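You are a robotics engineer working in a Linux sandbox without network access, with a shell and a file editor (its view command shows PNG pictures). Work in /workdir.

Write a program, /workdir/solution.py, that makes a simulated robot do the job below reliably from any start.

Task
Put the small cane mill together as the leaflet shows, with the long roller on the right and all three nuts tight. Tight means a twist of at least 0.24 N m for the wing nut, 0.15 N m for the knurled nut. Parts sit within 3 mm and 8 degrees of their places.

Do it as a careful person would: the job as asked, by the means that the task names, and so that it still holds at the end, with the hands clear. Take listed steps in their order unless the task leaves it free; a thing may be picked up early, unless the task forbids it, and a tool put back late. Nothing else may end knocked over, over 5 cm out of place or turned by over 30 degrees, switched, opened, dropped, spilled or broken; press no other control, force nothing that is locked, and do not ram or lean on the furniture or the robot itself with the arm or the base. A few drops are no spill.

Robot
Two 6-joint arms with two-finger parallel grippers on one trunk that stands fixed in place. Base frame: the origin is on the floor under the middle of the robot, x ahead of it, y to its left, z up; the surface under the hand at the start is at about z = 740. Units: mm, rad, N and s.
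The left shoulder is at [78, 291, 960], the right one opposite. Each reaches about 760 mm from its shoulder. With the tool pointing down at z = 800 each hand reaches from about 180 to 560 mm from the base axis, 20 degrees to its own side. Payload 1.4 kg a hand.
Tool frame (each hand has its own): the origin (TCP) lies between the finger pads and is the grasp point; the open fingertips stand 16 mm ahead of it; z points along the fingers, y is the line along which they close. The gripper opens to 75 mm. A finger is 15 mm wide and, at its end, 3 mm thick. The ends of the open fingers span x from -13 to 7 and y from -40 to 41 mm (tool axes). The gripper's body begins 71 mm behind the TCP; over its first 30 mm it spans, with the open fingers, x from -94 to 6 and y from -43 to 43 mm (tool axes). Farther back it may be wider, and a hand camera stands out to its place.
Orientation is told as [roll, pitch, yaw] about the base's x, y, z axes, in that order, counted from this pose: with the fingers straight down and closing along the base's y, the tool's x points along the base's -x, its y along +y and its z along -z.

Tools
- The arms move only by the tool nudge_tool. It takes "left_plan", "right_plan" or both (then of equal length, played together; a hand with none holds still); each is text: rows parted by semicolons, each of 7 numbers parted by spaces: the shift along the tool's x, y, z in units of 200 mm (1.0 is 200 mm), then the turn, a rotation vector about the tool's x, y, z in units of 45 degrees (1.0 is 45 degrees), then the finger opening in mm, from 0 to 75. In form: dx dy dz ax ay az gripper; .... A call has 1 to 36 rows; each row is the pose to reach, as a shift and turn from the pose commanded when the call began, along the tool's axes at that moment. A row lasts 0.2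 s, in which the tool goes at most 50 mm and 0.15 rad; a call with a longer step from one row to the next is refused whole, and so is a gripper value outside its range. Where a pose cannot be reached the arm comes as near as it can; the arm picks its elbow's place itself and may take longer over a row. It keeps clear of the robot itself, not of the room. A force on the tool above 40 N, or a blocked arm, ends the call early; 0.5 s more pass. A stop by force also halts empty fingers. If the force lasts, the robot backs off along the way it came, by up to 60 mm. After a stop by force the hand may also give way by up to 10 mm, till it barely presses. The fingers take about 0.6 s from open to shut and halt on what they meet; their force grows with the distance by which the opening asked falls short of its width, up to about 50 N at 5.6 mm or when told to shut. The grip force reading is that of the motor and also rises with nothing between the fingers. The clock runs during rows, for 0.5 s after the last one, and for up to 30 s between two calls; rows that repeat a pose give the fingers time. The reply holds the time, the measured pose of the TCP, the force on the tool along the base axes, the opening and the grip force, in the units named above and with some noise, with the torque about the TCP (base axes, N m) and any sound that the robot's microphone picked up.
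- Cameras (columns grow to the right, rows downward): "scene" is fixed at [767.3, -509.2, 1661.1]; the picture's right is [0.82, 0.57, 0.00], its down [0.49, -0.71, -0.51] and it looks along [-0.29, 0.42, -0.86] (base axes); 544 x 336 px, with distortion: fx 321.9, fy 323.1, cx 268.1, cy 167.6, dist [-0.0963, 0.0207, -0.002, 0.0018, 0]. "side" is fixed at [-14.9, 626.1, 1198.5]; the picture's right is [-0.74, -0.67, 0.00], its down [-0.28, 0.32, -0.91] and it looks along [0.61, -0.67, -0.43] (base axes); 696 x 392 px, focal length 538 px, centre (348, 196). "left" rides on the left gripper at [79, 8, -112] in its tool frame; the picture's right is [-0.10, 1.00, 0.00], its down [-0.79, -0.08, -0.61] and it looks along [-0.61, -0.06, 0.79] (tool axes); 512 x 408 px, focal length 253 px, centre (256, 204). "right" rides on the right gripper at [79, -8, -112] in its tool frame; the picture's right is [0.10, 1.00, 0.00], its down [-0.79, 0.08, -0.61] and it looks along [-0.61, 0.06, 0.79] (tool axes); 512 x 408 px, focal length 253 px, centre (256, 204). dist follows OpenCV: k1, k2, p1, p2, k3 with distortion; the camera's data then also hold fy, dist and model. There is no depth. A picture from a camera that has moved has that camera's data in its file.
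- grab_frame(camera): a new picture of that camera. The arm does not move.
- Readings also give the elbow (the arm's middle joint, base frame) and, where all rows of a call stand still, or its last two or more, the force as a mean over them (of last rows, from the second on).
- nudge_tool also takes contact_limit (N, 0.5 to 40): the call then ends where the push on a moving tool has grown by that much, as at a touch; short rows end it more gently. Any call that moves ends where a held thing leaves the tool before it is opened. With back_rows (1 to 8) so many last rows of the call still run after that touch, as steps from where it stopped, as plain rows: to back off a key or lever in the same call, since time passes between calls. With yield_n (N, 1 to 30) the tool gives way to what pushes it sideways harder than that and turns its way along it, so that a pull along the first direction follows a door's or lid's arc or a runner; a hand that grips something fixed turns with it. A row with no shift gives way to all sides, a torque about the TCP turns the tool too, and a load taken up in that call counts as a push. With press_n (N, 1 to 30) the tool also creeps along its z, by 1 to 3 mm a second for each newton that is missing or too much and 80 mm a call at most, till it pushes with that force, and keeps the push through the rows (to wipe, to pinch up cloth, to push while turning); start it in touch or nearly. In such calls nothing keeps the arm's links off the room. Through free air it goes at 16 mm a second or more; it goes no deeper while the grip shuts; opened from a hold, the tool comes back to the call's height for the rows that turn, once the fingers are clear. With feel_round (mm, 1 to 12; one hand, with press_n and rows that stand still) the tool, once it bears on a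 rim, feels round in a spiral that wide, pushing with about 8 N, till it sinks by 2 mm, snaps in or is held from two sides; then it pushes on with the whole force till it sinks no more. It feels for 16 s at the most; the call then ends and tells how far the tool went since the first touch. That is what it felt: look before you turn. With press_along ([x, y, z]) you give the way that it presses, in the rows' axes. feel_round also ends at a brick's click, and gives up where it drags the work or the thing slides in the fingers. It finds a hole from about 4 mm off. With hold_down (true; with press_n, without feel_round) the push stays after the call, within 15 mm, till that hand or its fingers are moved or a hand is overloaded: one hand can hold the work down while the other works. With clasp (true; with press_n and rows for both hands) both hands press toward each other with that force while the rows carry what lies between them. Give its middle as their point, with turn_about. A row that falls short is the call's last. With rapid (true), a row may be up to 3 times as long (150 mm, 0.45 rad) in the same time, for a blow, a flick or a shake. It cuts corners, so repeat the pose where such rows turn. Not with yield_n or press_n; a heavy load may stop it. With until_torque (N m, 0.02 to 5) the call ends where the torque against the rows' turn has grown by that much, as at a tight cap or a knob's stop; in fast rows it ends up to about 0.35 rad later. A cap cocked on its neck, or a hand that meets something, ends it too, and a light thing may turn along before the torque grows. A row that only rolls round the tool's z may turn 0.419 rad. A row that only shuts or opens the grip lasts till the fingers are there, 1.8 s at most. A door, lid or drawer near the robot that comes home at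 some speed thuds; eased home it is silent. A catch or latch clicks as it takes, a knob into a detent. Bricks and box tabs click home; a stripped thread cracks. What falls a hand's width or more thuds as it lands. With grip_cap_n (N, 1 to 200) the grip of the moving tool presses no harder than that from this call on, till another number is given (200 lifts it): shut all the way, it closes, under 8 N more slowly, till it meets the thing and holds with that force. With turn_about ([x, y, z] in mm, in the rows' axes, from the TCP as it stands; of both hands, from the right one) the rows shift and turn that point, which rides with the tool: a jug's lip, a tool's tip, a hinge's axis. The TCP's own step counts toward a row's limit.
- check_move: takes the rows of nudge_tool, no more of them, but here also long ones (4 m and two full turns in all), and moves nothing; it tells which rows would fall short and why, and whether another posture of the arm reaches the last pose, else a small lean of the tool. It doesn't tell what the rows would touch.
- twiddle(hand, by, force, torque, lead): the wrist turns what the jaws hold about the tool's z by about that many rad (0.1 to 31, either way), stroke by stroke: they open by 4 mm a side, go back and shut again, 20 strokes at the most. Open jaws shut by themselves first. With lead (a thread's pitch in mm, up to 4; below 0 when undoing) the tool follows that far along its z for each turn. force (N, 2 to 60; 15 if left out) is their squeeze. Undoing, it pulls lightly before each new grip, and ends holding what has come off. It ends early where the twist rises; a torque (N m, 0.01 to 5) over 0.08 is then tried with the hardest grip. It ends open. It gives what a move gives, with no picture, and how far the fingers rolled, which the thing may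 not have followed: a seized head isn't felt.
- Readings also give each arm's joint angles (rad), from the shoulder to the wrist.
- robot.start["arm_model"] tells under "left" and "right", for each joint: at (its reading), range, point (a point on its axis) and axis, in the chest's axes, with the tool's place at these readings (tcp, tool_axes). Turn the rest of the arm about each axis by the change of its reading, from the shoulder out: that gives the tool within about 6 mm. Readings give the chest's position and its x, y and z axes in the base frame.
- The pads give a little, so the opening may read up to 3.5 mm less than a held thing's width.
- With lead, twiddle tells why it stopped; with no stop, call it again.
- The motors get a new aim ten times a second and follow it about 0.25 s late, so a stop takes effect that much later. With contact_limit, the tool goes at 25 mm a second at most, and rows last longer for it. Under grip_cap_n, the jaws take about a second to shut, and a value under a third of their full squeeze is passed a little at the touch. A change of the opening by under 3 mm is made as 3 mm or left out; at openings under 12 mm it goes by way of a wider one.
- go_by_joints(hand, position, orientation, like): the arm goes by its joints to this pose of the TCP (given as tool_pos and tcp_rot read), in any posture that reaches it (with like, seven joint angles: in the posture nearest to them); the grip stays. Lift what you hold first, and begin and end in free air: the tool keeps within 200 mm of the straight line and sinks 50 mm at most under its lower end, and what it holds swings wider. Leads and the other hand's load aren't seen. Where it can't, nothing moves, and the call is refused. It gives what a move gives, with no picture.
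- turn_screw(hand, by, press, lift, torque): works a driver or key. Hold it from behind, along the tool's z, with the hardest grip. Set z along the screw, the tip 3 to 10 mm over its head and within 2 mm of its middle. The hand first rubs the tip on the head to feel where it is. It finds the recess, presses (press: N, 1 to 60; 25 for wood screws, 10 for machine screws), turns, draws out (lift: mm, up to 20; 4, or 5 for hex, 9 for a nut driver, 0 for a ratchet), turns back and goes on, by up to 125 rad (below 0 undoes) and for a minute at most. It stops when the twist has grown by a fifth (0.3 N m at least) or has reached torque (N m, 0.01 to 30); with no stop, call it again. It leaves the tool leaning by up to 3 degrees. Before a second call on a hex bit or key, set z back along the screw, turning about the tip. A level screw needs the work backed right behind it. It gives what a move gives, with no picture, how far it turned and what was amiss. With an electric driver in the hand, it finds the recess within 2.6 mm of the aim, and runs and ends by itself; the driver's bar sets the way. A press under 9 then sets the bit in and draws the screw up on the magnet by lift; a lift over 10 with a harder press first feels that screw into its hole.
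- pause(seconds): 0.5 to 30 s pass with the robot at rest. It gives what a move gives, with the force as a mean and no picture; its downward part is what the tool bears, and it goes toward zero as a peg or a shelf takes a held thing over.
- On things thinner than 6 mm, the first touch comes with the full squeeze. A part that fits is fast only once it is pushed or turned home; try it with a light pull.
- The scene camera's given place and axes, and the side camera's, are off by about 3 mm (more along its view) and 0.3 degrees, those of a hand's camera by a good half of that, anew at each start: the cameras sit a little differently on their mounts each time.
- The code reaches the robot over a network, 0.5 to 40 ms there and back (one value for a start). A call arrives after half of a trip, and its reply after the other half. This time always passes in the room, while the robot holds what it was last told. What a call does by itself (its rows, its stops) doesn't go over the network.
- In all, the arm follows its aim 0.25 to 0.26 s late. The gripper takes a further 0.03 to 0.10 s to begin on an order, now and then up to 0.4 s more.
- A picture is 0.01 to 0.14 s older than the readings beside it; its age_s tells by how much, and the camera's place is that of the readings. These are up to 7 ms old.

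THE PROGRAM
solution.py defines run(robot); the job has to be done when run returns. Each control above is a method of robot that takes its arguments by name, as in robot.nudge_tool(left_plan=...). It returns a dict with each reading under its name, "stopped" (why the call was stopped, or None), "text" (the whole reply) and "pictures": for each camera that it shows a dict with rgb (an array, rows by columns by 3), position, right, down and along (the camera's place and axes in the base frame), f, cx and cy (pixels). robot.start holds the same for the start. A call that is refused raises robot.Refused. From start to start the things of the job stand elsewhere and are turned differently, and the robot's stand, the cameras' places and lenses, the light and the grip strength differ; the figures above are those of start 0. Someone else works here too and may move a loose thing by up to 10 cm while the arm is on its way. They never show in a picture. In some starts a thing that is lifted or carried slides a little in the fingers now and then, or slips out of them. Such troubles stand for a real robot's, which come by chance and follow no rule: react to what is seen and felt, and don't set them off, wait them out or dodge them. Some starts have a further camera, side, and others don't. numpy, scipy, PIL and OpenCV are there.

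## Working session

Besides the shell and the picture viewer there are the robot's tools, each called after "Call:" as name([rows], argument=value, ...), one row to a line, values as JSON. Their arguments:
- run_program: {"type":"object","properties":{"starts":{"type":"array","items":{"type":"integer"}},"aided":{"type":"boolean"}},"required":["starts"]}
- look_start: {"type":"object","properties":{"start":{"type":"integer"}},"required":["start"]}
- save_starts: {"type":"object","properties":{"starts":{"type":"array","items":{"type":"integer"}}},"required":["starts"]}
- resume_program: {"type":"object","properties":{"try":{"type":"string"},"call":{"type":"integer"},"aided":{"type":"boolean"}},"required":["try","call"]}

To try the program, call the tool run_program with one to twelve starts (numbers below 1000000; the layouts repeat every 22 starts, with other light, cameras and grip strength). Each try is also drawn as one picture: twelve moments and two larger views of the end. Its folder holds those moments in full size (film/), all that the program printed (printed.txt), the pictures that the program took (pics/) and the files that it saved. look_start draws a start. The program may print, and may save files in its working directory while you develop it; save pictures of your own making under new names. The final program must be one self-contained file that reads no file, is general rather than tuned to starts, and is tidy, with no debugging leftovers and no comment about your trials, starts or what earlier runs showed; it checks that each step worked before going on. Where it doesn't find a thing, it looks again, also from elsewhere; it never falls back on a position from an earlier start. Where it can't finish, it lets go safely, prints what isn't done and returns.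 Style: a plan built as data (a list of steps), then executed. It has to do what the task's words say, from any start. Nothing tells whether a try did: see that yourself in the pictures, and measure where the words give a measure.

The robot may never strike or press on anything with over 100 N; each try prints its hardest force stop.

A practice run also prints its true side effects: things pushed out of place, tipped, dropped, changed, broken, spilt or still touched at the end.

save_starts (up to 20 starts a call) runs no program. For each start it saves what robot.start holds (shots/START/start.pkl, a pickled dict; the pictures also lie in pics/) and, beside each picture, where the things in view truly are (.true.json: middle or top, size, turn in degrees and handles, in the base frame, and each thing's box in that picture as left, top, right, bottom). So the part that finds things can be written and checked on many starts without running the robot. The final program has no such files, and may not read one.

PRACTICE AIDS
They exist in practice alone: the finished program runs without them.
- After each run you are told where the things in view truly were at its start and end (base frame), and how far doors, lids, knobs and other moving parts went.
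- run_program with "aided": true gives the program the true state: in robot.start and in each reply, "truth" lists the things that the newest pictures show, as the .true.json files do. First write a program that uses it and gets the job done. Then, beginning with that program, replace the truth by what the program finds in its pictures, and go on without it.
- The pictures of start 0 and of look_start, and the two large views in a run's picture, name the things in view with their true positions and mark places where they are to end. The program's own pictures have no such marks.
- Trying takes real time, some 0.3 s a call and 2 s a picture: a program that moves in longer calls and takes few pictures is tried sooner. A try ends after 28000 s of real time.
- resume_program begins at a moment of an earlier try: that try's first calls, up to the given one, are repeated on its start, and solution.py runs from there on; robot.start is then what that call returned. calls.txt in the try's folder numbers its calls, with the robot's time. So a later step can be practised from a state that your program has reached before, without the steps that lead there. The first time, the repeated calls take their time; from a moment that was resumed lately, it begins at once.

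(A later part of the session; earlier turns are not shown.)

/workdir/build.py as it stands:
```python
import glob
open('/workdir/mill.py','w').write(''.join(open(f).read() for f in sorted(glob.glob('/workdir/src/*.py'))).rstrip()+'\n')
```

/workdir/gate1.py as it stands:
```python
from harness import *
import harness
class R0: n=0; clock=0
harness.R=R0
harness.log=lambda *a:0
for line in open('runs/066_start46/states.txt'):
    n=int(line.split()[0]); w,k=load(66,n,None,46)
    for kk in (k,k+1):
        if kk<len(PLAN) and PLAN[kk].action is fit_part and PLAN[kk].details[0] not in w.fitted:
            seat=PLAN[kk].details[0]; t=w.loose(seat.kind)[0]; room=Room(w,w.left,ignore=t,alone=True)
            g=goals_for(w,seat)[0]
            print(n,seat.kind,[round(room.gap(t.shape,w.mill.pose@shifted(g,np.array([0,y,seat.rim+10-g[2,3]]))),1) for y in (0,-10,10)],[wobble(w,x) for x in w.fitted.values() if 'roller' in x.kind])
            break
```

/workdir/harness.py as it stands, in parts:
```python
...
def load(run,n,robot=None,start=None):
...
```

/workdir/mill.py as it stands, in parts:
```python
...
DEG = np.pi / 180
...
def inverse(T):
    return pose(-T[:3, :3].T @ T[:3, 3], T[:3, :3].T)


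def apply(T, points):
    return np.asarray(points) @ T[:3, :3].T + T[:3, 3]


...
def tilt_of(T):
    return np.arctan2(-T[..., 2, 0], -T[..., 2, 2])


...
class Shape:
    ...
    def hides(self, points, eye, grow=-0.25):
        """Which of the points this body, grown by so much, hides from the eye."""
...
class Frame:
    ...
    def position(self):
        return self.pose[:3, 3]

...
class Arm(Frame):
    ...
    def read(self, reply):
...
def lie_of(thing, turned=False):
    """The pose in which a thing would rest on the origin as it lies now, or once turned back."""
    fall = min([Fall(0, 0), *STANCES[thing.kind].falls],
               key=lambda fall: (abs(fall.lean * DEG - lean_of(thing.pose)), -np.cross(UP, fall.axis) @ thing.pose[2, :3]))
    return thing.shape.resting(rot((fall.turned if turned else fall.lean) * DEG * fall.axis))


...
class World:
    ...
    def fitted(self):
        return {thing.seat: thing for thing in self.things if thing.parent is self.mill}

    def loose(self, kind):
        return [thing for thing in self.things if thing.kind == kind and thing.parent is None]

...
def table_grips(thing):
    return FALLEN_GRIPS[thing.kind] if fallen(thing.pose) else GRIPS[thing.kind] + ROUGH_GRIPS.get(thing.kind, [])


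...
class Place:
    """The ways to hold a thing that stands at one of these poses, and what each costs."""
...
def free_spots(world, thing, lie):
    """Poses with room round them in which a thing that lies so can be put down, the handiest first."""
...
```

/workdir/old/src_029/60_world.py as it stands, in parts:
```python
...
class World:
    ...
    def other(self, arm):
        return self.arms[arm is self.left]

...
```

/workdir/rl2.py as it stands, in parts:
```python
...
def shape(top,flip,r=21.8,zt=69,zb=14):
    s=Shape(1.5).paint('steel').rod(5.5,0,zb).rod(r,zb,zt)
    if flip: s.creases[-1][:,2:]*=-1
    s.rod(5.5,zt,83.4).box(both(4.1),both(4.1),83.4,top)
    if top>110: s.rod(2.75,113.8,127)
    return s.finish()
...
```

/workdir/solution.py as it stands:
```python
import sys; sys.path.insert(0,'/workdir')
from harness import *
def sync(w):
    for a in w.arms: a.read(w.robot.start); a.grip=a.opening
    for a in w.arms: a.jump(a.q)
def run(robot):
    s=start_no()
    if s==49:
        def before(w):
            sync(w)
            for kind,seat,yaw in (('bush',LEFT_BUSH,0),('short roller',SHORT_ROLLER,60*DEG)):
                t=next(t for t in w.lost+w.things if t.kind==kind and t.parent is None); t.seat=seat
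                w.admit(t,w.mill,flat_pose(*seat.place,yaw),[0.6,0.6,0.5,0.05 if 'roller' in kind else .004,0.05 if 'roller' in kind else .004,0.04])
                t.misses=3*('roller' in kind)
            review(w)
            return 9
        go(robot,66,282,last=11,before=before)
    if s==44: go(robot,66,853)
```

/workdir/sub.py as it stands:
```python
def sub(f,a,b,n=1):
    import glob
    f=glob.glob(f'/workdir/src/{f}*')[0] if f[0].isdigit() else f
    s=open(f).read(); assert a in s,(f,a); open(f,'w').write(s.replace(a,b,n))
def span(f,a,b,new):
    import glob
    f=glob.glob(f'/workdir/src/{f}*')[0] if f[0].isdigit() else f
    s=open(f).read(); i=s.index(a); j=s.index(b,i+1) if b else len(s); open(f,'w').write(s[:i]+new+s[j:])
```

```bash
cd /workdir && cat src/00_head.py src/10_geometry.py && cat src/30_sight.py
```

```text
"""Assemble the small cane mill with two soft arms and their hand cameras.

The arms' readings are several millimetres and degrees off, so everything is placed by sight:
edge models of the mill, its parts and the fingers are fitted to the hand cameras' pictures, and
one Kalman filter holds where the things and the hands are.  The job itself is the list PLAN at
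the end of this file.  Units are mm, rad, N and s; torques are in N m.
"""
import functools
import heapq
import itertools
from collections import Counter, namedtuple

import cv2
import numpy as np
from scipy.optimize import linear_sum_assignment
from scipy.spatial import ConvexHull
from scipy.spatial.distance import cdist
from scipy.spatial.transform import Rotation

TABLE = 740.0
UP = np.array([0.0, 0.0, 1.0])
FINGERS_DOWN = np.diag([-1.0, 1.0, -1.0])
NIB = np.array([1.5, 0, 15.8])
SHOULDER = np.eye(6)[1]
QUARTER = np.pi / 2
DEG = np.pi / 180


class Trouble(Exception):
    """A step did not work out."""


# ---------------------------------------------------------------------------------- geometry

def rot(vector):
    return cv2.Rodrigues(np.array(vector, float))[0]


def rotvec(R):
    return Rotation.from_matrix(R[:3, :3]).as_rotvec()


def rot_z(angle):
    return rot([0, 0, angle])


def pose(position=(0, 0, 0), R=np.eye(3)):
    T = np.eye(4)
    T[:3, :3], T[:3, 3] = R, position
    return T


def flat_pose(x=0.0, y=0.0, z=0.0, yaw=0.0):
    return pose((x, y, z), rot_z(yaw))


def inverse(T):
    return pose(-T[:3, :3].T @ T[:3, 3], T[:3, :3].T)


def apply(T, points):
    return np.asarray(points) @ T[:3, :3].T + T[:3, 3]


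def shifted(T, shift):
    return pose(T[:3, 3] + shift, T[:3, :3])


def swung(T, centre, angle):
    """The pose turned about the upright axis through the centre."""
    return flat_pose(*centre, angle) @ shifted(T, -centre)


def fallen(T):
    return lean_of(T) > 40 * DEG


def upright(T):
    """The pose without its lean, unless it is that of something fallen."""
    return T if fallen(T) else flat_pose(*T[:3, 3], yaw_of(T))


def between(A, B, share):
    """The pose that lies this share of the way from A to B."""
    turn = rotvec(B[:3, :3] @ A[:3, :3].T)
    return pose(A[:3, 3] + share * (B[:3, 3] - A[:3, 3]), rot(share * turn) @ A[:3, :3])


def unit(v):
    return v / np.maximum(np.linalg.norm(v, axis=-1, keepdims=True), 1e-9)


def wrap(angle, period=2 * np.pi):
    return (angle + period / 2) % period - period / 2


def yaw_of(T):
    return np.arctan2(T[1, 0] - T[0, 1], T[0, 0] + T[1, 1])


def lean_of(T):
    return np.arccos(np.clip(T[2, 2], -1, 1))


def heading_of(T):
    return np.arctan2(-T[0, 1], T[1, 1])


def tilt_of(T):
    return np.arctan2(-T[..., 2, 0], -T[..., 2, 2])


def twists(axes, points):
    """Columns (velocity at the origin, spin) of turns about these axes through these points."""
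    return np.vstack([np.cross(points, axes).T, np.transpose(axes)])


def adjoint(T):
    """Maps a small shift and turn in T's own axes to a twist in the base frame."""
    return np.hstack([np.vstack([T[:3, :3], np.zeros((3, 3))]), twists(T[:3, :3].T, T[:3, 3])])


def tool_axes(heading, tilt):
    """The tool pointing down, then tilted so that the fingers lead towards this heading."""
    return rot_z(heading) @ rot([0, -tilt, 0]) @ FINGERS_DOWN


class Linkage:
    """Kinematics of one arm, in closed form."""

    LOW = np.array([-2.583, -1.535, 0.035, -1.535, 0.035, -2.059])
    HIGH = np.array([3.019, 2.059, 3.054, 1.535, 3.106, 2.059])
    UPPER, FORE, WRIST, TOOL = 264.0, np.array([245.0, 0, 60]), 74.0, np.array([-44, 0, -166.3])

    def __init__(self, side):
        self.sign = 1.0 if side == 'right' else -1.0
        self.foot = np.array([60.0, -300 * self.sign, 960])

    def chain(self, q):
        """The tool's pose, and a point on each joint's axis and that axis."""
        s = self.sign
        turret = rot_z(s * q[0])
        upper, fore, wrist = (turret @ rot([0, a, 0]) for a in np.cumsum(q[1:4] - [0, QUARTER, QUARTER]))
        shoulder = self.foot + 20 * turret[:, 0]
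        elbow = shoulder + self.UPPER * upper[:, 2]
        pitch = elbow + fore @ self.FORE
        centre = pitch - self.WRIST * wrist[:, 2]
        hand = wrist @ rot([s * (QUARTER - q[4]), 0, 0]) @ rot_z(-s * q[5])
        points = np.array([self.foot, shoulder, elbow, pitch, centre, centre])
        axes = np.array([s * UP, *[turret[:, 1]] * 3, -s * wrist[:, 0], -s * hand[:, 2]])
        return pose(centre + hand @ self.TOOL, hand @ FINGERS_DOWN), points, axes

    def forward(self, q):
        return self.chain(q)[0]

    def jacobian(self, q, point):
        """How this point, carried by the tool, shifts and how the tool turns with each joint."""
        _, points, axes = self.chain(q)
        return np.vstack([np.cross(axes, point - points).T, axes.T])

    def solve(self, T):
        """Joint angles for a tool pose; the elbow comes out straight where it is out of reach."""
        s = self.sign
        hand = T[:3, :3] @ FINGERS_DOWN
        centre = T[:3, 3] - hand @ self.TOOL - self.foot
        bearing = np.arctan2(centre[1], centre[0])
        M = rot_z(-bearing) @ hand
        pitch = np.arctan2(M[0, 2], M[2, 2])
        out = np.hypot(*centre[:2]) - 20 + self.WRIST * np.sin(pitch)
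        up = centre[2] + self.WRIST * np.cos(pitch)
        a, b = self.UPPER, np.linalg.norm(self.FORE)
        bend = np.arccos(np.clip((out ** 2 + up ** 2 - a * a - b * b) / (2 * a * b), -1, 1))
        shoulder = np.arctan2(out, up) - np.arctan2(b * np.sin(bend), a + b * np.cos(bend))
        elbow = bend + np.arctan2(self.FORE[2], self.FORE[0])
        return np.array([s * bearing, shoulder, elbow, pitch - shoulder - elbow + np.pi,
                         QUARTER + s * np.arcsin(np.clip(M[1, 2], -1, 1)), -s * np.arctan2(M[1, 0], M[1, 1])])

    @classmethod
    def within(cls, q, margin=0.015):
        return np.clip(q, cls.LOW + margin, cls.HIGH - margin)

    def room(self, q):
        """How far the joints are from their ends and from a stretched elbow."""
        return min((q - self.LOW).min(), (self.HIGH - q).min(), q[2] - 0.5)


# ------------------------------------------------------------------------------------- sight

def bench(spacing):
    """A grid of points on the part of the table that the arms can reach."""
    points = np.stack(np.meshgrid(np.arange(260, 760, spacing), np.arange(-620, 620, spacing), TABLE), -1).reshape(-1, 3)
    return points[np.hypot(points[:, 0] - 60, abs(points[:, 1]) - 300) < 740]


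class Picture:
    """One picture of a hand camera, with the measurements that model fitting needs."""

    BINS = 8

    def __init__(self, data, camera):
        self.camera, self.rgb = camera, data['rgb']
        self.focal, self.middle = data['f'], np.array([data['cx'], data['cy']]) - 0.5
        self.size = np.array(self.rgb.shape[1::-1])
        self.tones = cv2.GaussianBlur((255 * (self.rgb / 255) ** 0.6).astype(np.float32), (0, 0), 0.6)
        gx, gy = (cv2.Sobel(self.tones, -1, *order, scale=1 / 8) for order in ((1, 0), (0, 1)))
        xx, xy, yy = ((a * b).sum(2) for a, b in ((gx, gx), (gx, gy), (gy, gy)))
        power = xx + yy + 1e-3
        self.faint = max(4.0, 2.5 * float(np.sqrt(np.median(power))))
        strength = 255 * power / (power + self.faint ** 2)
        self.slopes = [np.uint8(((xx * c * c + 2 * xy * c * s + yy * s * s) / power) ** 4 * strength)
                       for a in np.arange(self.BINS) * np.pi / self.BINS for c, s in [np.float32([np.cos(a), np.sin(a)])]]
        self.tensor = cv2.GaussianBlur(np.dstack([xx, 2 * xy, yy]), (0, 0), 1.0)
        self.spreads, self.hands = {}, []
        self.fix()

    def fix(self):
        """Takes over where the camera is now believed to be."""
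        self.pose = self.camera.pose
        self.eye = self.pose[:3, 3]

    def carry(self, change):
        """Goes along with a change in where the whole scene is believed to be."""
        self.pose, self.hands = change @ self.pose, [(shape, change @ T) for shape, T in self.hands]
        self.eye = self.pose[:3, 3]
        return self

    def project(self, points):
        seen = (points - self.eye) @ self.pose[:3, :3]
        return self.focal * seen[..., :2] / np.maximum(seen[..., 2:], 1) + self.middle, seen

    def holds(self, pixels, seen, border=3):
        return (seen[..., 2] > 20) & (pixels > border).all(-1) & (pixels < self.size - 1 - border).all(-1)

    def flow(self, points):
        """The points' pixels, and how these move as the points do."""
        pixels, seen = self.project(points)
        across, along = self.pose[:3, :2].T, self.pose[:3, 2]
        return pixels, (self.focal * across - (pixels - self.middle)[:, :, None] * along) / seen[:, 2, None, None]

    def outline(self, shape, T):
        """The pixels that a shape covers."""
        mask = np.zeros(self.rgb.shape[:2], np.uint8)
        for solid in shape.solids:
            pixels, seen = self.project(apply(T, solid))
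            if seen[:, 2].min() > 5:
                cv2.fillConvexPoly(mask, cv2.convexHull((pixels * 16).astype(np.int32)), 1, shift=4)
        return mask

    def colours(self, hidden):
        """Maps of how much each pixel speaks for each colour, from -5 to 5, judged against the table's own."""
        logs = np.log(cv2.GaussianBlur(self.rgb.astype(np.float32), (0, 0), 0.7) + 6)
        tints = logs[..., [0, 2, 1]] - logs[..., 1:2] * np.float32([1, 1, 0])
        spots, seen = self.project(bench(20))
        column, row = spots[self.holds(spots, seen)].astype(int).T
        red, blue, light = np.moveaxis(tints - np.median(tints[row, column][~hidden[row, column]], 0), 2, 0)
        grey = (red > -0.2) & (red < 0.08 - 0.2 * blue) & (blue > -0.3)
        brass = (blue < -0.25) & (red > 0.05) & (red < 0.1 - 0.33 * blue)
        classes = {'green': red < -0.25, 'red': (red > 0.45) & (blue > -0.4), 'brass': brass,
                   'wood': (red > 0.08) & (red < 0.4) & ~brass, 'black': (abs(red) < 0.2) & (light < -1.05),
                   'steel': grey & (light > -1.7) & (light < np.where(blue > 0.12, 0.05, -0.4))}
        against = np.where(light > -1.2, -5, -1)
        return {name: np.int8(np.where(match, 5, against) * ~hidden) for name, match in classes.items()}

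    def sample(self, chart, spots, offsets):
        """The chart's values at each spot plus each offset; zero outside the picture."""
        lens = np.array([[self.focal, 0, self.middle[0]], [0, self.focal, self.middle[1]], [0, 0, 1]]) @ self.pose[:3, :3].T
        x, y, z = np.float32(lens @ (spots - self.eye).T)[:, None] + np.float32(lens @ offsets.T)[:, :, None]
        z = np.maximum(z, 1)
        return cv2.remap(chart, x / z, y / z, cv2.INTER_NEAREST) / np.float32(5)

    def agreement(self, pixels, normals, slack):
        """How much the pixels look like edges with their normals, give or take so many pixels."""
        if slack not in self.spreads:
            disc = cv2.getStructuringElement(cv2.MORPH_ELLIPSE, (2 * slack - 1,) * 2)
            self.spreads[slack] = np.stack([cv2.GaussianBlur(cv2.dilate(s, disc), (0, 0), 0.5 * slack) for s in self.slopes])
        bins = np.round(np.arctan2(normals[:, 1], normals[:, 0]) * self.BINS / np.pi).astype(int) % self.BINS
        spots = np.clip(pixels + 0.5, 0, self.size - 1).astype(np.int32)
        return self.spreads[slack][bins, spots[..., 1], spots[..., 0]].mean(-1) / 255

    def nearest_edges(self, pixels, normals, reach):
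        """The offset along each normal to the likeliest edge, and how clear that edge is."""
        offsets = np.arange(-reach - 1, reach + 1.01, 0.5)
        line = 0
        for step in (-1, 0, 1):
            spots = (pixels + step * normals[:, ::-1] * [1, -1])[:, None] + offsets[:, None] * normals[:, None]
            line = line + cv2.remap(self.tones, spots.astype(np.float32), None, cv2.INTER_CUBIC,
                                    borderMode=cv2.BORDER_REPLICATE) / 3
        slope, offsets = np.linalg.norm(line[:, 2:] - line[:, :-2], axis=2), offsets[2:-2]
        trio = slope[:, :-2], slope[:, 1:-1], slope[:, 2:]
        score = ((trio[1] > trio[0]) & (trio[1] >= trio[2])) * np.sqrt(trio[1]) * np.exp(-(offsets / reach) ** 2)
        rows, best = np.arange(len(pixels)), score.argmax(1)
        a, b, c = (part[rows, best] for part in trio)
        peak = score[rows, best] > 0
        found = offsets[best] + peak * 0.25 * (c - a) / np.maximum(2 * b - a - c, 1e-6)
        tensor = cv2.remap(self.tensor, np.float32(pixels + found[:, None] * normals)[None], None, cv2.INTER_LINEAR)[0]
        straight = (tensor * normals[:, [0, 0, 1]] * normals[:, [0, 1, 1]]).sum(1) / (tensor[:, 0] + tensor[:, 2] + 1e-3)
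        return found, peak * np.minimum(straight / 0.9, 1) ** 3 * b ** 4 / (b ** 4 + self.faint ** 4)


Fit = namedtuple('Fit', 'pose spread share telltale count')


class Fitter:
    """Fits the edges of one shape to one picture; screens are the (shape, pose) that may hide it."""

    MOST = 260
    SIZE_ERROR = 0.4

    def __init__(self, picture, shape, screens):
        self.picture, self.shape, self.screens = picture, shape, screens
        self.random = np.random.default_rng(0)

    def unhidden(self, T, points):
        """The indices of those of the shape's points that nothing hides."""
        keep = np.flatnonzero(~self.shape.hides(points, apply(inverse(T), self.picture.eye)))
        for shape, S in self.screens:
            back = inverse(S)
            keep = keep[~shape.hides(apply(back @ T, points[keep]), apply(back, self.picture.eye), 0.8)]
        return keep

    def greenness(self, T):
        """How much of the shape's place in the picture has the mill's colour."""
        skin = self.shape.skin
        pixels, seen = self.picture.project(apply(T, skin[self.unhidden(T, skin)]))
        column, row = pixels[self.picture.holds(pixels, seen)].astype(int).T
        red, green, _ = self.picture.rgb[row, column].T
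        return (red + 4.0 < 0.75 * green).sum() / max(1, len(red))

    def visible(self, T):
        """The edge points in plain view at this pose, about evenly spread over the picture."""
        picture, eye = self.picture, apply(inverse(T), self.picture.eye)
        points, tangents = self.shape.edges(eye)
        pixels, seen = picture.project(apply(T, points))
        stride = self.shape.spacing * picture.focal / np.maximum(seen[:, 2], 1)
        stride *= np.linalg.norm(np.cross(tangents, unit(points - eye)), axis=1)
        weight = np.cumsum(np.minimum(stride / 1.5, 1) * picture.holds(pixels, seen))
        keep = np.flatnonzero(np.diff(np.floor(weight * min(1, 3 * self.MOST / weight.max(initial=1))), prepend=0))
        keep = keep[self.unhidden(T, points[keep])]
        keep = keep[np.linspace(0, len(keep) - 1, min(len(keep), self.MOST)).astype(int)]
        return points[keep], tangents[keep]

    def linearise(self, T, points, tangents):
        """Pixels, edge normals, and how the pixels move with a small change of the pose."""
        pixels, flow = self.picture.flow(apply(T, points))
        flow = flow @ T[:3, :3]
        normals = unit(np.einsum('nij,nj->ni', flow, tangents))[:, ::-1] * [1, -1]
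        return pixels, normals, np.concatenate([flow, np.cross(points[:, None], flow)], 2)

    def fit(self, guess, spread, widest=np.inf):
        """The likeliest pose near the guess, whose error has this covariance; None if too little shows.

        The search keeps within about the widest number of pixels.
        """
        root, z = np.linalg.cholesky(spread), np.zeros(6)

        def at(z):
            change = root @ z
            return guess @ pose(change[:3], rot(change[3:]))

        edges = self.visible(guess)
        for slack, sweep in ((4, widest), (2, 5), (1, 2)):
            if len(edges[0]) < 25:
                return None
            pixels, normals, motion = self.linearise(at(z), *(part[::2] for part in edges))
            motion = motion @ root
            power, ways = np.linalg.eigh(np.einsum('nij,nik->jk', motion, motion) / len(motion))
            if power[-1] > (0.5 * slack) ** 2:
                draws = self.random.normal(size=(int(min(4000, 300 + 400 * power[-1] / slack ** 2)), 6))
                draws[0] = 0
                draws = draws / np.sqrt(1 / 1.4 ** 2 + np.maximum(power, 0) / sweep ** 2) @ ways.T
                moved = pixels + (draws @ motion.reshape(-1, 6).T).reshape(len(draws), -1, 2)
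                score = self.picture.agreement(moved, normals, slack) - 0.003 * ((z + draws) ** 2).sum(1)
                z = z + draws[score.argmax()]
                edges = self.visible(at(z))
        if len(edges[0]) < 25:
            return None
        for reach in (3, 2, 2):
            pixels, normals, motion = self.linearise(at(z), *edges)
            offsets, clear = self.picture.nearest_edges(pixels, normals, reach)
            rows = np.einsum('ni,nij->nj', normals, motion)
            swell = ((edges[0] - self.shape.centre) * rows[:, :3]).sum(1) * self.SIZE_ERROR / self.shape.radius
            rows, step = np.c_[rows @ root, swell], np.zeros(7)
            for scale in (reach / 2, reach / 3, reach / 4, reach / 4):
                weights = clear / (1 + ((offsets - rows @ step) / scale) ** 2) * 4 / (1 + len(rows) / 80)
                information = np.eye(7) + rows.T @ (rows * weights[:, None])
                step = np.linalg.solve(information, rows.T @ (weights * offsets) - np.r_[z, 0])
            z = z + step[:6]
        matches = clear * np.exp(-((offsets - rows @ step) / 0.8) ** 2)
        telling = (np.hypot(*edges[0].T[:2]) < self.shape.telltale[0]) & (edges[0][:, 2] > self.shape.telltale[1])
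        return Fit(at(z), root @ np.linalg.inv(information)[:6, :6] @ root.T, matches.mean() - 0.002 * z @ z,
                   (matches[telling].sum() + 1) / (telling.sum() + 3), len(rows))
```

```bash
cd /workdir && cat src/20_shapes.py; awk 'length>130' mill.py | wc -l; awk '{ if (length>m) m=length } END {print m}' mill.py; python3 - <<'EOF'
import ast,re,collections
s=open('/workdir/mill.py').read(); t=ast.parse(s)
names=set()
for n in ast.walk(t):
    if isinstance(n,(ast.FunctionDef,ast.ClassDef)): names.add(n.name)
    if isinstance(n,ast.Name) and isinstance(n.ctx,ast.Store): names.add(n.id)
    if isinstance(n,ast.Attribute) and isinstance(n.ctx,ast.Store): names.add(n.attr)
    if isinstance(n,ast.alias): names.add((n.asname or n.name).split('.')[0])
    if isinstance(n,ast.arg): names.add(n.arg)
print([n for n in sorted(names) if len(re.findall(r'\b'+n+r'\b',s))<2])
EOF
```

```text
# ------------------------------------------------------------------------------------ shapes

class Shape:
    """A rigid body as a union of convex solids, with the edges that show on it."""

    def __init__(self, spacing=1.0):
        self.spacing = spacing
        self.solids, self.colours, self.creases, self.flanks = [], [], [], []
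        self.colour, self.telltale = None, (np.inf, -np.inf)

    def paint(self, colour):
        self.colour = colour
        return self

    def told_by(self, radius, height):
        """Its edges within this radius and above this height tell it from a thing that looks alike."""
        self.telltale = radius, height
        return self

    def solid(self, points):
        self.solids.append(np.asarray(points, float))
        self.colours.append(self.colour)
        return self

    def steps(self, length):
        count = max(1, round(length / self.spacing))
        return (np.arange(count) + 0.5) / count

    def crease(self, points, tangents, face_a, face_b):
        self.creases.append(np.stack(np.broadcast_arrays(points, tangents, face_a, face_b), 1))

    def line(self, a, b, face_a, face_b):
        a, b = np.array(a, float), np.array(b, float)
        self.crease(a + self.steps(np.linalg.norm(b - a))[:, None] * (b - a), unit(b - a), face_a, face_b)

    def circle(self, radius, centre, slope, facing):
        angle = 2 * np.pi * self.steps(2 * np.pi * radius)
        out = np.c_[np.cos(angle), np.sin(angle), 0 * angle]
        side = facing * UP if slope is None else unit(out + slope * UP)
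        self.crease(centre + radius * out, np.cross(UP, out), side, facing * UP)

    def prism(self, outline, z0, z1, frame=np.eye(4)):
        """The outline is convex and runs anticlockwise."""
        low, high = (apply(frame, [(x, y, z) for x, y in outline]) for z in (z0, z1))
        top = frame[:3, 2]
        side = unit(np.cross(low - np.roll(low, 1, 0), top))
        for i in range(len(outline)):
            self.line(high[i - 1], high[i], side[i], top)
            self.line(low[i - 1], low[i], side[i], -top)
            self.line(low[i - 1], high[i - 1], side[i - 1], side[i])
        return self.solid(np.r_[low, high])

    def box(self, xs, ys, z0, z1):
        (x0, x1), (y0, y1) = sorted(xs), sorted(ys)
        return self.prism([(x0, y0), (x1, y0), (x1, y1), (x0, y1)], z0, z1)

    def lathe(self, profile, at=(0, 0)):
        """A convex turned body; the profile lists (height, radius) from the bottom up."""
        ring = [(np.cos(a), np.sin(a)) for a in np.arange(20) * np.pi / 10]
        slopes = []
        for (z0, r0), (z1, r1) in zip(profile, profile[1:]):
            t = self.steps(z1 - z0)
            slopes.append((r0 - r1) / (z1 - z0))
            self.flanks.append(np.stack(np.broadcast_arrays(*at, z0 + t * (z1 - z0), r0 + t * (r1 - r0), slopes[-1]), 1))
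        for end, facing in ((0, -1), (-1, 1)):
            self.circle(profile[end][1], np.r_[at, profile[end][0]], slopes[end], facing)
        return self.solid([(at[0] + r * c, at[1] + r * s, z) for z, r in profile for c, s in ring])

    def rod(self, radius, z0, z1, at=(0, 0)):
        return self.lathe([(z0, radius), (z1, radius)], at)

    def hole(self, radius, z, at=(0, 0), facing=1):
        self.circle(radius, np.r_[at, z], None, facing)
        return self

    def band(self, radius, z):
        """A line that runs round a rod."""
        self.circle(radius, z * UP, 0, 1)
        self.creases[-1][:, 3] = self.creases[-1][:, 2]
        return self

    def rounded(self):
        """The last edge is a blunt one, which shows only as an outline."""
        self.creases[-1][:, 2:] *= -1
        return self

    def square_hole(self, half, z):
        corners = [(half, half, z), (-half, half, z), (-half, -half, z), (half, -half, z)]
        for i in range(4):
            self.line(corners[i - 1], corners[i], UP, UP)
        return self

    def finish(self):
        """Works out the solids' planes and skin, and drops the edges that are buried or flush."""
        hulls = [ConvexHull(points) for points in self.solids]
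        planes = [np.unique(hull.equations.round(4), axis=0) for hull in hulls]
        self.planes = np.vstack(planes).astype(np.float32)
        self.first = np.cumsum([0] + [len(p) for p in planes[:-1]])
        corners = np.vstack(self.solids)
        self.low, self.high = corners.min(0), corners.max(0)
        self.centre = (self.low + self.high) / 2
        self.radius = np.linalg.norm(corners - self.centre, axis=1).max()
        self.girth = np.linalg.norm(corners[:, :2], axis=1).max()
        trunk = (solid for solid, colour in zip(self.solids, self.colours) if colour == self.colours[0])
        self.heart = max(trunk, key=lambda solid: np.ptp(solid, axis=0).prod()).mean(0)
        skin = np.vstack([cover(hull.points[face]) for hull in hulls for face in hull.simplices])
        self.skin = thinned(skin, 2 + self.spacing)
        self.skin = self.skin[self.depth(self.skin) > -0.5]
        self.flanks = np.vstack([np.zeros((0, 5)), *self.flanks])
        self.creases = np.vstack([np.zeros((0, 4, 3)), *self.creases])
        points, tangents, face_a, face_b = self.creases.transpose(1, 0, 2)
        across = unit(np.cross(tangents, face_a))
        filled = sum(self.depth(points + 0.6 * (np.cos(a) * face_a + np.sin(a) * across)) < 0
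                     for a in (np.arange(12) + 0.5) * np.pi / 6)
        drawn = (face_a * face_b).sum(1) > 0.999
        self.creases = self.creases[drawn | ((filled != 6) & (filled < 11))]
        return self

    def probes(self):
        """Points spread through the body, by colour."""
        probes = {}
        for solid, colour in zip(self.solids, self.colours):
            hull = ConvexHull(solid.mean(0) + np.maximum(0.75, 1 - 10 / np.ptp(solid, axis=0)) * (solid - solid.mean(0)))
            probes.setdefault(colour, []).extend(np.vstack([cover(hull.points[face]) for face in hull.simplices]))
        return {colour: thinned(np.array(points), 2 + np.sqrt(len(self.skin)) / 4) for colour, points in probes.items()}

    def resting(self, R):
        """The pose in which the body, so turned, rests on the ground with its heart over the origin."""
        return pose(-np.r_[R[:2] @ self.heart, (np.vstack(self.solids) @ R[2]).min()], R)

    def jolts(self, T, sigmas):
        """Errors of these sizes along and about the room's axes through the heart, as columns in the body's axes."""
        return adjoint(pose(self.heart, T[:3, :3].T)) * sigmas

    def depth(self, points):
        """About the distance of each point from the body; negative inside it."""
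        return np.maximum.reduceat(points @ self.planes[:, :3].T + self.planes[:, 3], self.first, axis=1).min(1)

    def gap(self, points, reach):
        """The least distance of the points from the body, as far as it is under the reach."""
        near = points[((points > self.low - reach) & (points < self.high + reach)).all(1)]
        return self.depth(near.astype(np.float32)).min(initial=reach)

    def hides(self, points, eye, grow=-0.25):
        """Which of the points this body, grown by so much, hides from the eye."""
        hidden = np.zeros(len(points), bool)
        rays, centre = unit(points - eye), self.centre - eye
        near = np.flatnonzero(centre @ centre - (rays @ centre) ** 2 < (self.radius + 2 * abs(grow)) ** 2)
        if len(near):
            start = (self.planes[:, :3] @ eye + self.planes[:, 3] - grow).astype(np.float32)
            rate = (points[near] - eye).astype(np.float32) @ self.planes[:, :3].T
            cross = -start / np.where(rate == 0, 1e-9, rate)
            enter = np.maximum.reduceat(np.where(rate < 0, cross, 0), self.first, axis=1)
            leave = np.minimum.reduceat(np.where(rate >= 0, cross, 1), self.first, axis=1)
            hidden[near] = (enter < leave).any(1)
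        return hidden

    def edges(self, eye):
        """Points and tangents of the creases and outlines that face the eye."""
        points, tangents, face_a, face_b = self.creases.transpose(1, 0, 2)
        sight = unit(eye - points)
        facing = np.maximum((sight * face_a).sum(1), (sight * face_b).sum(1)) > 0.04
        found = [(points[facing], tangents[facing])]
        x, y, z, radius, slope = self.flanks.T
        grazing = (radius - slope * (eye[2] - z)) / np.hypot(eye[0] - x, eye[1] - y)
        shows = abs(grazing) < 0.95
        for side in (1, -1):
            angle = np.arctan2(eye[1] - y, eye[0] - x) + side * np.arccos(np.clip(grazing, -1, 1))
            out = np.c_[np.cos(angle), np.sin(angle), 0 * angle]
            found.append(((np.c_[x, y, z] + radius[:, None] * out)[shows], unit(UP - slope[:, None] * out)[shows]))
        return tuple(np.vstack(each) for each in zip(*found))


def cover(triangle, spacing=2.5):
    """Points all over a triangle."""
    a, b, c = min((np.roll(triangle, k, 0) for k in range(3)), key=lambda t: np.linalg.norm(t[1] - t[2]))
    along = np.linspace(0, 1, int(np.linalg.norm(b - a) / spacing) + 2)[:, None, None]
    across = np.linspace(0, 1, int(np.linalg.norm(c - b) / spacing) + 2)[:, None]
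    return (a + along * (b - a + across * (c - b))).reshape(-1, 3)


def thinned(points, spacing):
    return points[np.unique(np.round(points / spacing) @ [1, 1e3, 1e6], return_index=True)[1]]


def both(half):
    return -half, half


def mill_shape():
    """The bolted base: x points away from its spout and the origin lies on the table."""
    s = Shape(2.5).paint('green')
    s.box(both(49.1), both(114.4), 0, 8.1).box(both(35.3), both(103.1), 8.1, 39.5)
    s.box((32.4, 35.9), both(63.8), 39.5, 47).box((-83.3, -35.3), both(31.3), 24.8, 39.6)
    s.box((-83.8, -80.2), both(31.8), 39.6, 47.2).rod(18.5, 39.6, 48.2, (-59.1, 0)).hole(15.05, 48.2, (-59.1, 0))
    for k in both(1):
        s.box(both(35.9), (60.3 * k, 63.8 * k), 39.5, 47).box((-35.9, -32.4), (28.2 * k, 63.8 * k), 39.5, 47)
        s.box((-83.8, -35.9), (28.2 * k, 31.8 * k), 39.6, 47.2)
        s.rod(13.9, 39.5, 51.3, (0, 24 * k)).hole(9.35, 51.3, (0, 24 * k))
        s.lathe([(39.5, 14), (118.2, 10.8)], (0, 85.1 * k))
    for k in both(1):
        s.paint('steel').rod(3.9, 118.2, 142.7, (0, 85.1 * k))
    return s


def strainer_shape():
    s = Shape().paint('steel').lathe([(0, 13), (1.5, 14.5)]).rod(14.5, 1.5, 27).band(14.5, 6)
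    return s.lathe([(27, 14.5), (30, 11.5)])


def roller_shape(square_top):
    s = Shape(1.5).paint('steel').rod(5.5, 0, 14).rod(21.8, 14, 69.3).rounded().rod(5.5, 69.3, 83.4)
    return s.box(both(4.1), both(4.1), 83.4, square_top)


def plate_shape():
    s = Shape(1.5).paint('green').box(both(100), both(16), 0, 10)
    for k in both(1):
        s.hole(6.3, 10, (24 * k, 0)).hole(4.45, 10, (85.1 * k, 0))
    return s


def gear_shape():
    s = Shape().paint('red').rod(19.65, 0, 8.2).box(both(8.5), both(8.5), 8.2, 18.1).square_hole(4.8, 18.1)
    for k in range(12):
        s.prism([(18.65, -3.2), (27.1, -0.8), (27.1, 0.8), (18.65, 3.2)], 0, 8.2, flat_pose(yaw=k * np.pi / 6))
    return s


def crank_shape():
    s = Shape(1.5).paint('black').box(both(10), both(10), 0, 13.2).square_hole(5.4, 13.2)
    s.box((10, 111.2), both(5.5), 0, 9.3)
    return s.paint('wood').lathe([(9.3, 6.6), (22, 11.2), (47, 11.2), (59, 8)], (102.1, 0))


def wing_nut_shape():
    s = Shape().paint('steel').lathe([(0, 9.0), (10.6, 7.6)]).hole(4, 10.6)
    for yaw in (0, np.pi):
        s.prism([(7, 0.9), (14.1, 8), (18.15, 13.8), (18, 20.5), (11.9, 20.6), (7, 10.6)], -1.8, 1.8,
                pose(R=rot_z(yaw) @ rot([QUARTER, 0, 0])))
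    return s


def rest_shape():
    s = Shape(2).paint('wood')
    for k in both(1):
        s.box((54.4 * k, 65.9 * k), both(29.6), 0, 12)
    return s


# Sections through a finger of the shut gripper, from the tip back: z, near x, far x, inner y, outer y.
FINGER = [(15.8, 5.7, -2.8, 0.05, 2.45), (3.8, 5.9, -14.7, 0.05, 4.6), (-12.7, 6.1, -29.3, 0.85, 7.5),
          (-36.3, 6.4, -51.3, 2.5, 17.1), (-50, 6.6, -91, 3.4, 22.7), (-66, 6.6, -91, 3.4, 25)]


def finger_shape(side):
    """The finger on this side of the tool's y; its edges are the outline that the hand camera sees."""
    s = Shape(1.5)
    rings = np.array([[(far, side * inner, z), (near, side * outer, z), (near, side * inner, z), (far, side * outer, z)]
                      for z, near, far, inner, outer in FINGER])
    for a, b in zip(rings, rings[1:]):
        s.solid(np.r_[a, b])
    for a, b in zip(rings, rings[1:4]):
        for corner in (0, 1):
            s.line(a[corner], b[corner], (1, 0, 0), (1, 0, 0))
    return s.solid(list(itertools.product((-92, 7), (-22 * side, 25 * side), (-72, -62))))


def palm_shape():
    """The gripper's body and the wrist motor behind it."""
    s = Shape(4)
    for xs, ys, zs in (((-94, 7), 43, (-95, -71)), ((-74, -12), 30, (-140, -95)), ((-135, -14), 31, (-200, -136))):
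        s.solid(list(itertools.product(xs, both(ys), zs)))
    return s


def camera_shape():
    """The hand camera and its stalk, in the tool's axes."""
    housing = list(itertools.product(both(12), both(22), both(12)))
    s = Shape(3).solid(apply(pose((92, 0, -128), rot([0, -38 * DEG, 0])), housing))
    return s.solid(list(itertools.product((-14, 82), both(14), (-136, -120))))


HOLES = [(-36, 0, 8), (36, 0, 8)]
SHAPES = {
    'mill': mill_shape(),
    'strainer': strainer_shape(),
    'bush': Shape().paint('brass').rod(8.45, 0, 10.7).rod(12.9, 10.7, 20).hole(7.3, 20).hole(6.1, 0, facing=-1).told_by(9, 19),
    'short roller': roller_shape(102).told_by(9, 95),
    'long roller': roller_shape(113.8).rod(2.75, 113.8, 127).told_by(9, 104),
    'plate': plate_shape(),
    'wing nut': wing_nut_shape(),
    'gear': gear_shape(),
    'crank': crank_shape(),
    'knurled nut': Shape().paint('brass').rod(12.7, 0.7, 14).hole(3, 14).told_by(9, 13),
    'block': Shape(3).paint('wood').box(both(70), both(30), 0, 22).hole(6.3, 22, HOLES[0][:2]).hole(6.3, 22, HOLES[1][:2]),
    'rest': rest_shape(),
    'finger -': finger_shape(-1),
    'finger +': finger_shape(1),
    'palm': palm_shape(),
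    'camera': camera_shape(),
}
for shape in SHAPES.values():
    shape.finish()


4
136
[]
```

```bash
cd /workdir && awk 'length>128 {print FILENAME": "length": "$0}' src/*.py
```

```text
src/75_grips.py: 131:             usable = (abs(tilt_of(tools) - 16 * DEG) < 55 * DEG) & (abs(tools[:, 2, 1]) < 0.55) & (tools[:, :3, 1] @ across > -0.2)
src/75_grips.py: 136:         return (T for T in holes if all(np.linalg.norm(other.position - T[:3, 3]) > 20 for other in world.things if other is not thing))
src/75_grips.py: 129:         end = Place(world, thing, list(itertools.islice(free_spots(world, thing, lie_of(thing, True)), 150)), table_grips(thing))
src/80_handling.py: 132:     """Takes up a thing in a grip that suits one of the goals on the mill and the way down to it; returns the hand and that goal."""
src/85_fitting.py: 136:     above = [(thing.shape, apply(inverse(thing.pose), axis)) for other, thing in world.fitted.items() if other.place[2] > seat.place[2]]
```

```bash
cd /workdir && cat > e2.py <<'EOF'
from sub import *
sub('75',"""            usable = (abs(tilt_of(tools) - 16 * DEG) < 55 * DEG) & (abs(tools[:, 2, 1]) < 0.55) & (tools[:, :3, 1] @ across > -0.2)
""","""            usable = (abs(tilt_of(tools) - 16 * DEG) < 55 * DEG) & (abs(tools[:, 2, 1]) < 0.55)
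            usable &= tools[:, :3, 1] @ across > -0.2
""")
sub('75',"""        return (T for T in holes if all(np.linalg.norm(other.position - T[:3, 3]) > 20 for other in world.things if other is not thing))
""","""        taken = [other.position for other in world.things if other is not thing]
        return (T for T in holes if cdist([T[:3, 3]], taken).min() > 20)
""")
sub('75',"""        end = Place(world, thing, list(itertools.islice(free_spots(world, thing, lie_of(thing, True)), 150)), table_grips(thing))
""","""        spots = itertools.islice(free_spots(world, thing, lie_of(thing, True)), 150)
        end = Place(world, thing, list(spots), table_grips(thing))
""")
sub('80','''    """Takes up a thing in a grip that suits one of the goals on the mill and the way down to it; returns the hand and that goal."""''','''    """Takes up a thing in a grip that suits a goal on the mill and the way down to it; returns the hand and that goal."""''')
sub('85',"""    above = [(thing.shape, apply(inverse(thing.pose), axis)) for other, thing in world.fitted.items() if other.place[2] > seat.place[2]]
    return any(shape.hides(ends[:1], ends[1]) for shape, ends in above)
""","""    above = [thing for other, thing in world.fitted.items() if other.place[2] > seat.place[2]]
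    return any(thing.shape.hides(ends[:1], ends[1]) for thing in above for ends in [apply(inverse(thing.pose), axis)])
""")
EOF
python3 e2.py && python3 build.py && python3 gate1.py | tail -9 && python3 - <<'EOF'
from harness import *
w,k=load(66,22,None,46)
t=w.loose('short roller')[0]
print([T[:3,3].round() for T in free_spots(w,t,lie_of(t))], t.position.round())
EOF
cp mill.py old/mill069.py; rm -rf old/src069; cp -r src old/src069; cp mill.py solution.py; wc solution.py
```

```text
259 plate [np.float32(9.8), np.float32(9.8), np.float32(9.8)] [0.05, 0.05]
304 wing nut [np.float32(10.0), np.float32(10.0), np.float32(10.0)] [0.004, 0.004]
344 wing nut [np.float32(10.0), np.float32(10.0), np.float32(10.0)] [0.004, 0.004]
472 wing nut [np.float32(10.0), np.float32(10.0), np.float32(10.0)] [0.004, 0.004]
521 gear [np.float32(10.4), np.float32(4.4), np.float32(10.4)] [0.004, 0.004]
644 gear [np.float32(10.3), np.float32(4.4), np.float32(10.3)] [0.004, 0.004]
685 gear [np.float32(10.0), np.float32(10.0), np.float32(10.0)] [0.004, 0.004]
752 crank [np.float32(9.8), np.float32(9.8), np.float32(9.8)] [0.004, 0.004]
816 knurled nut [np.float32(10.4), np.float32(10.4), np.float32(10.4)] [0.004, 0.004]
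[array([633., 194., 748.])] [633. 194. 748.]
  2476  14142 116238 solution.py
```

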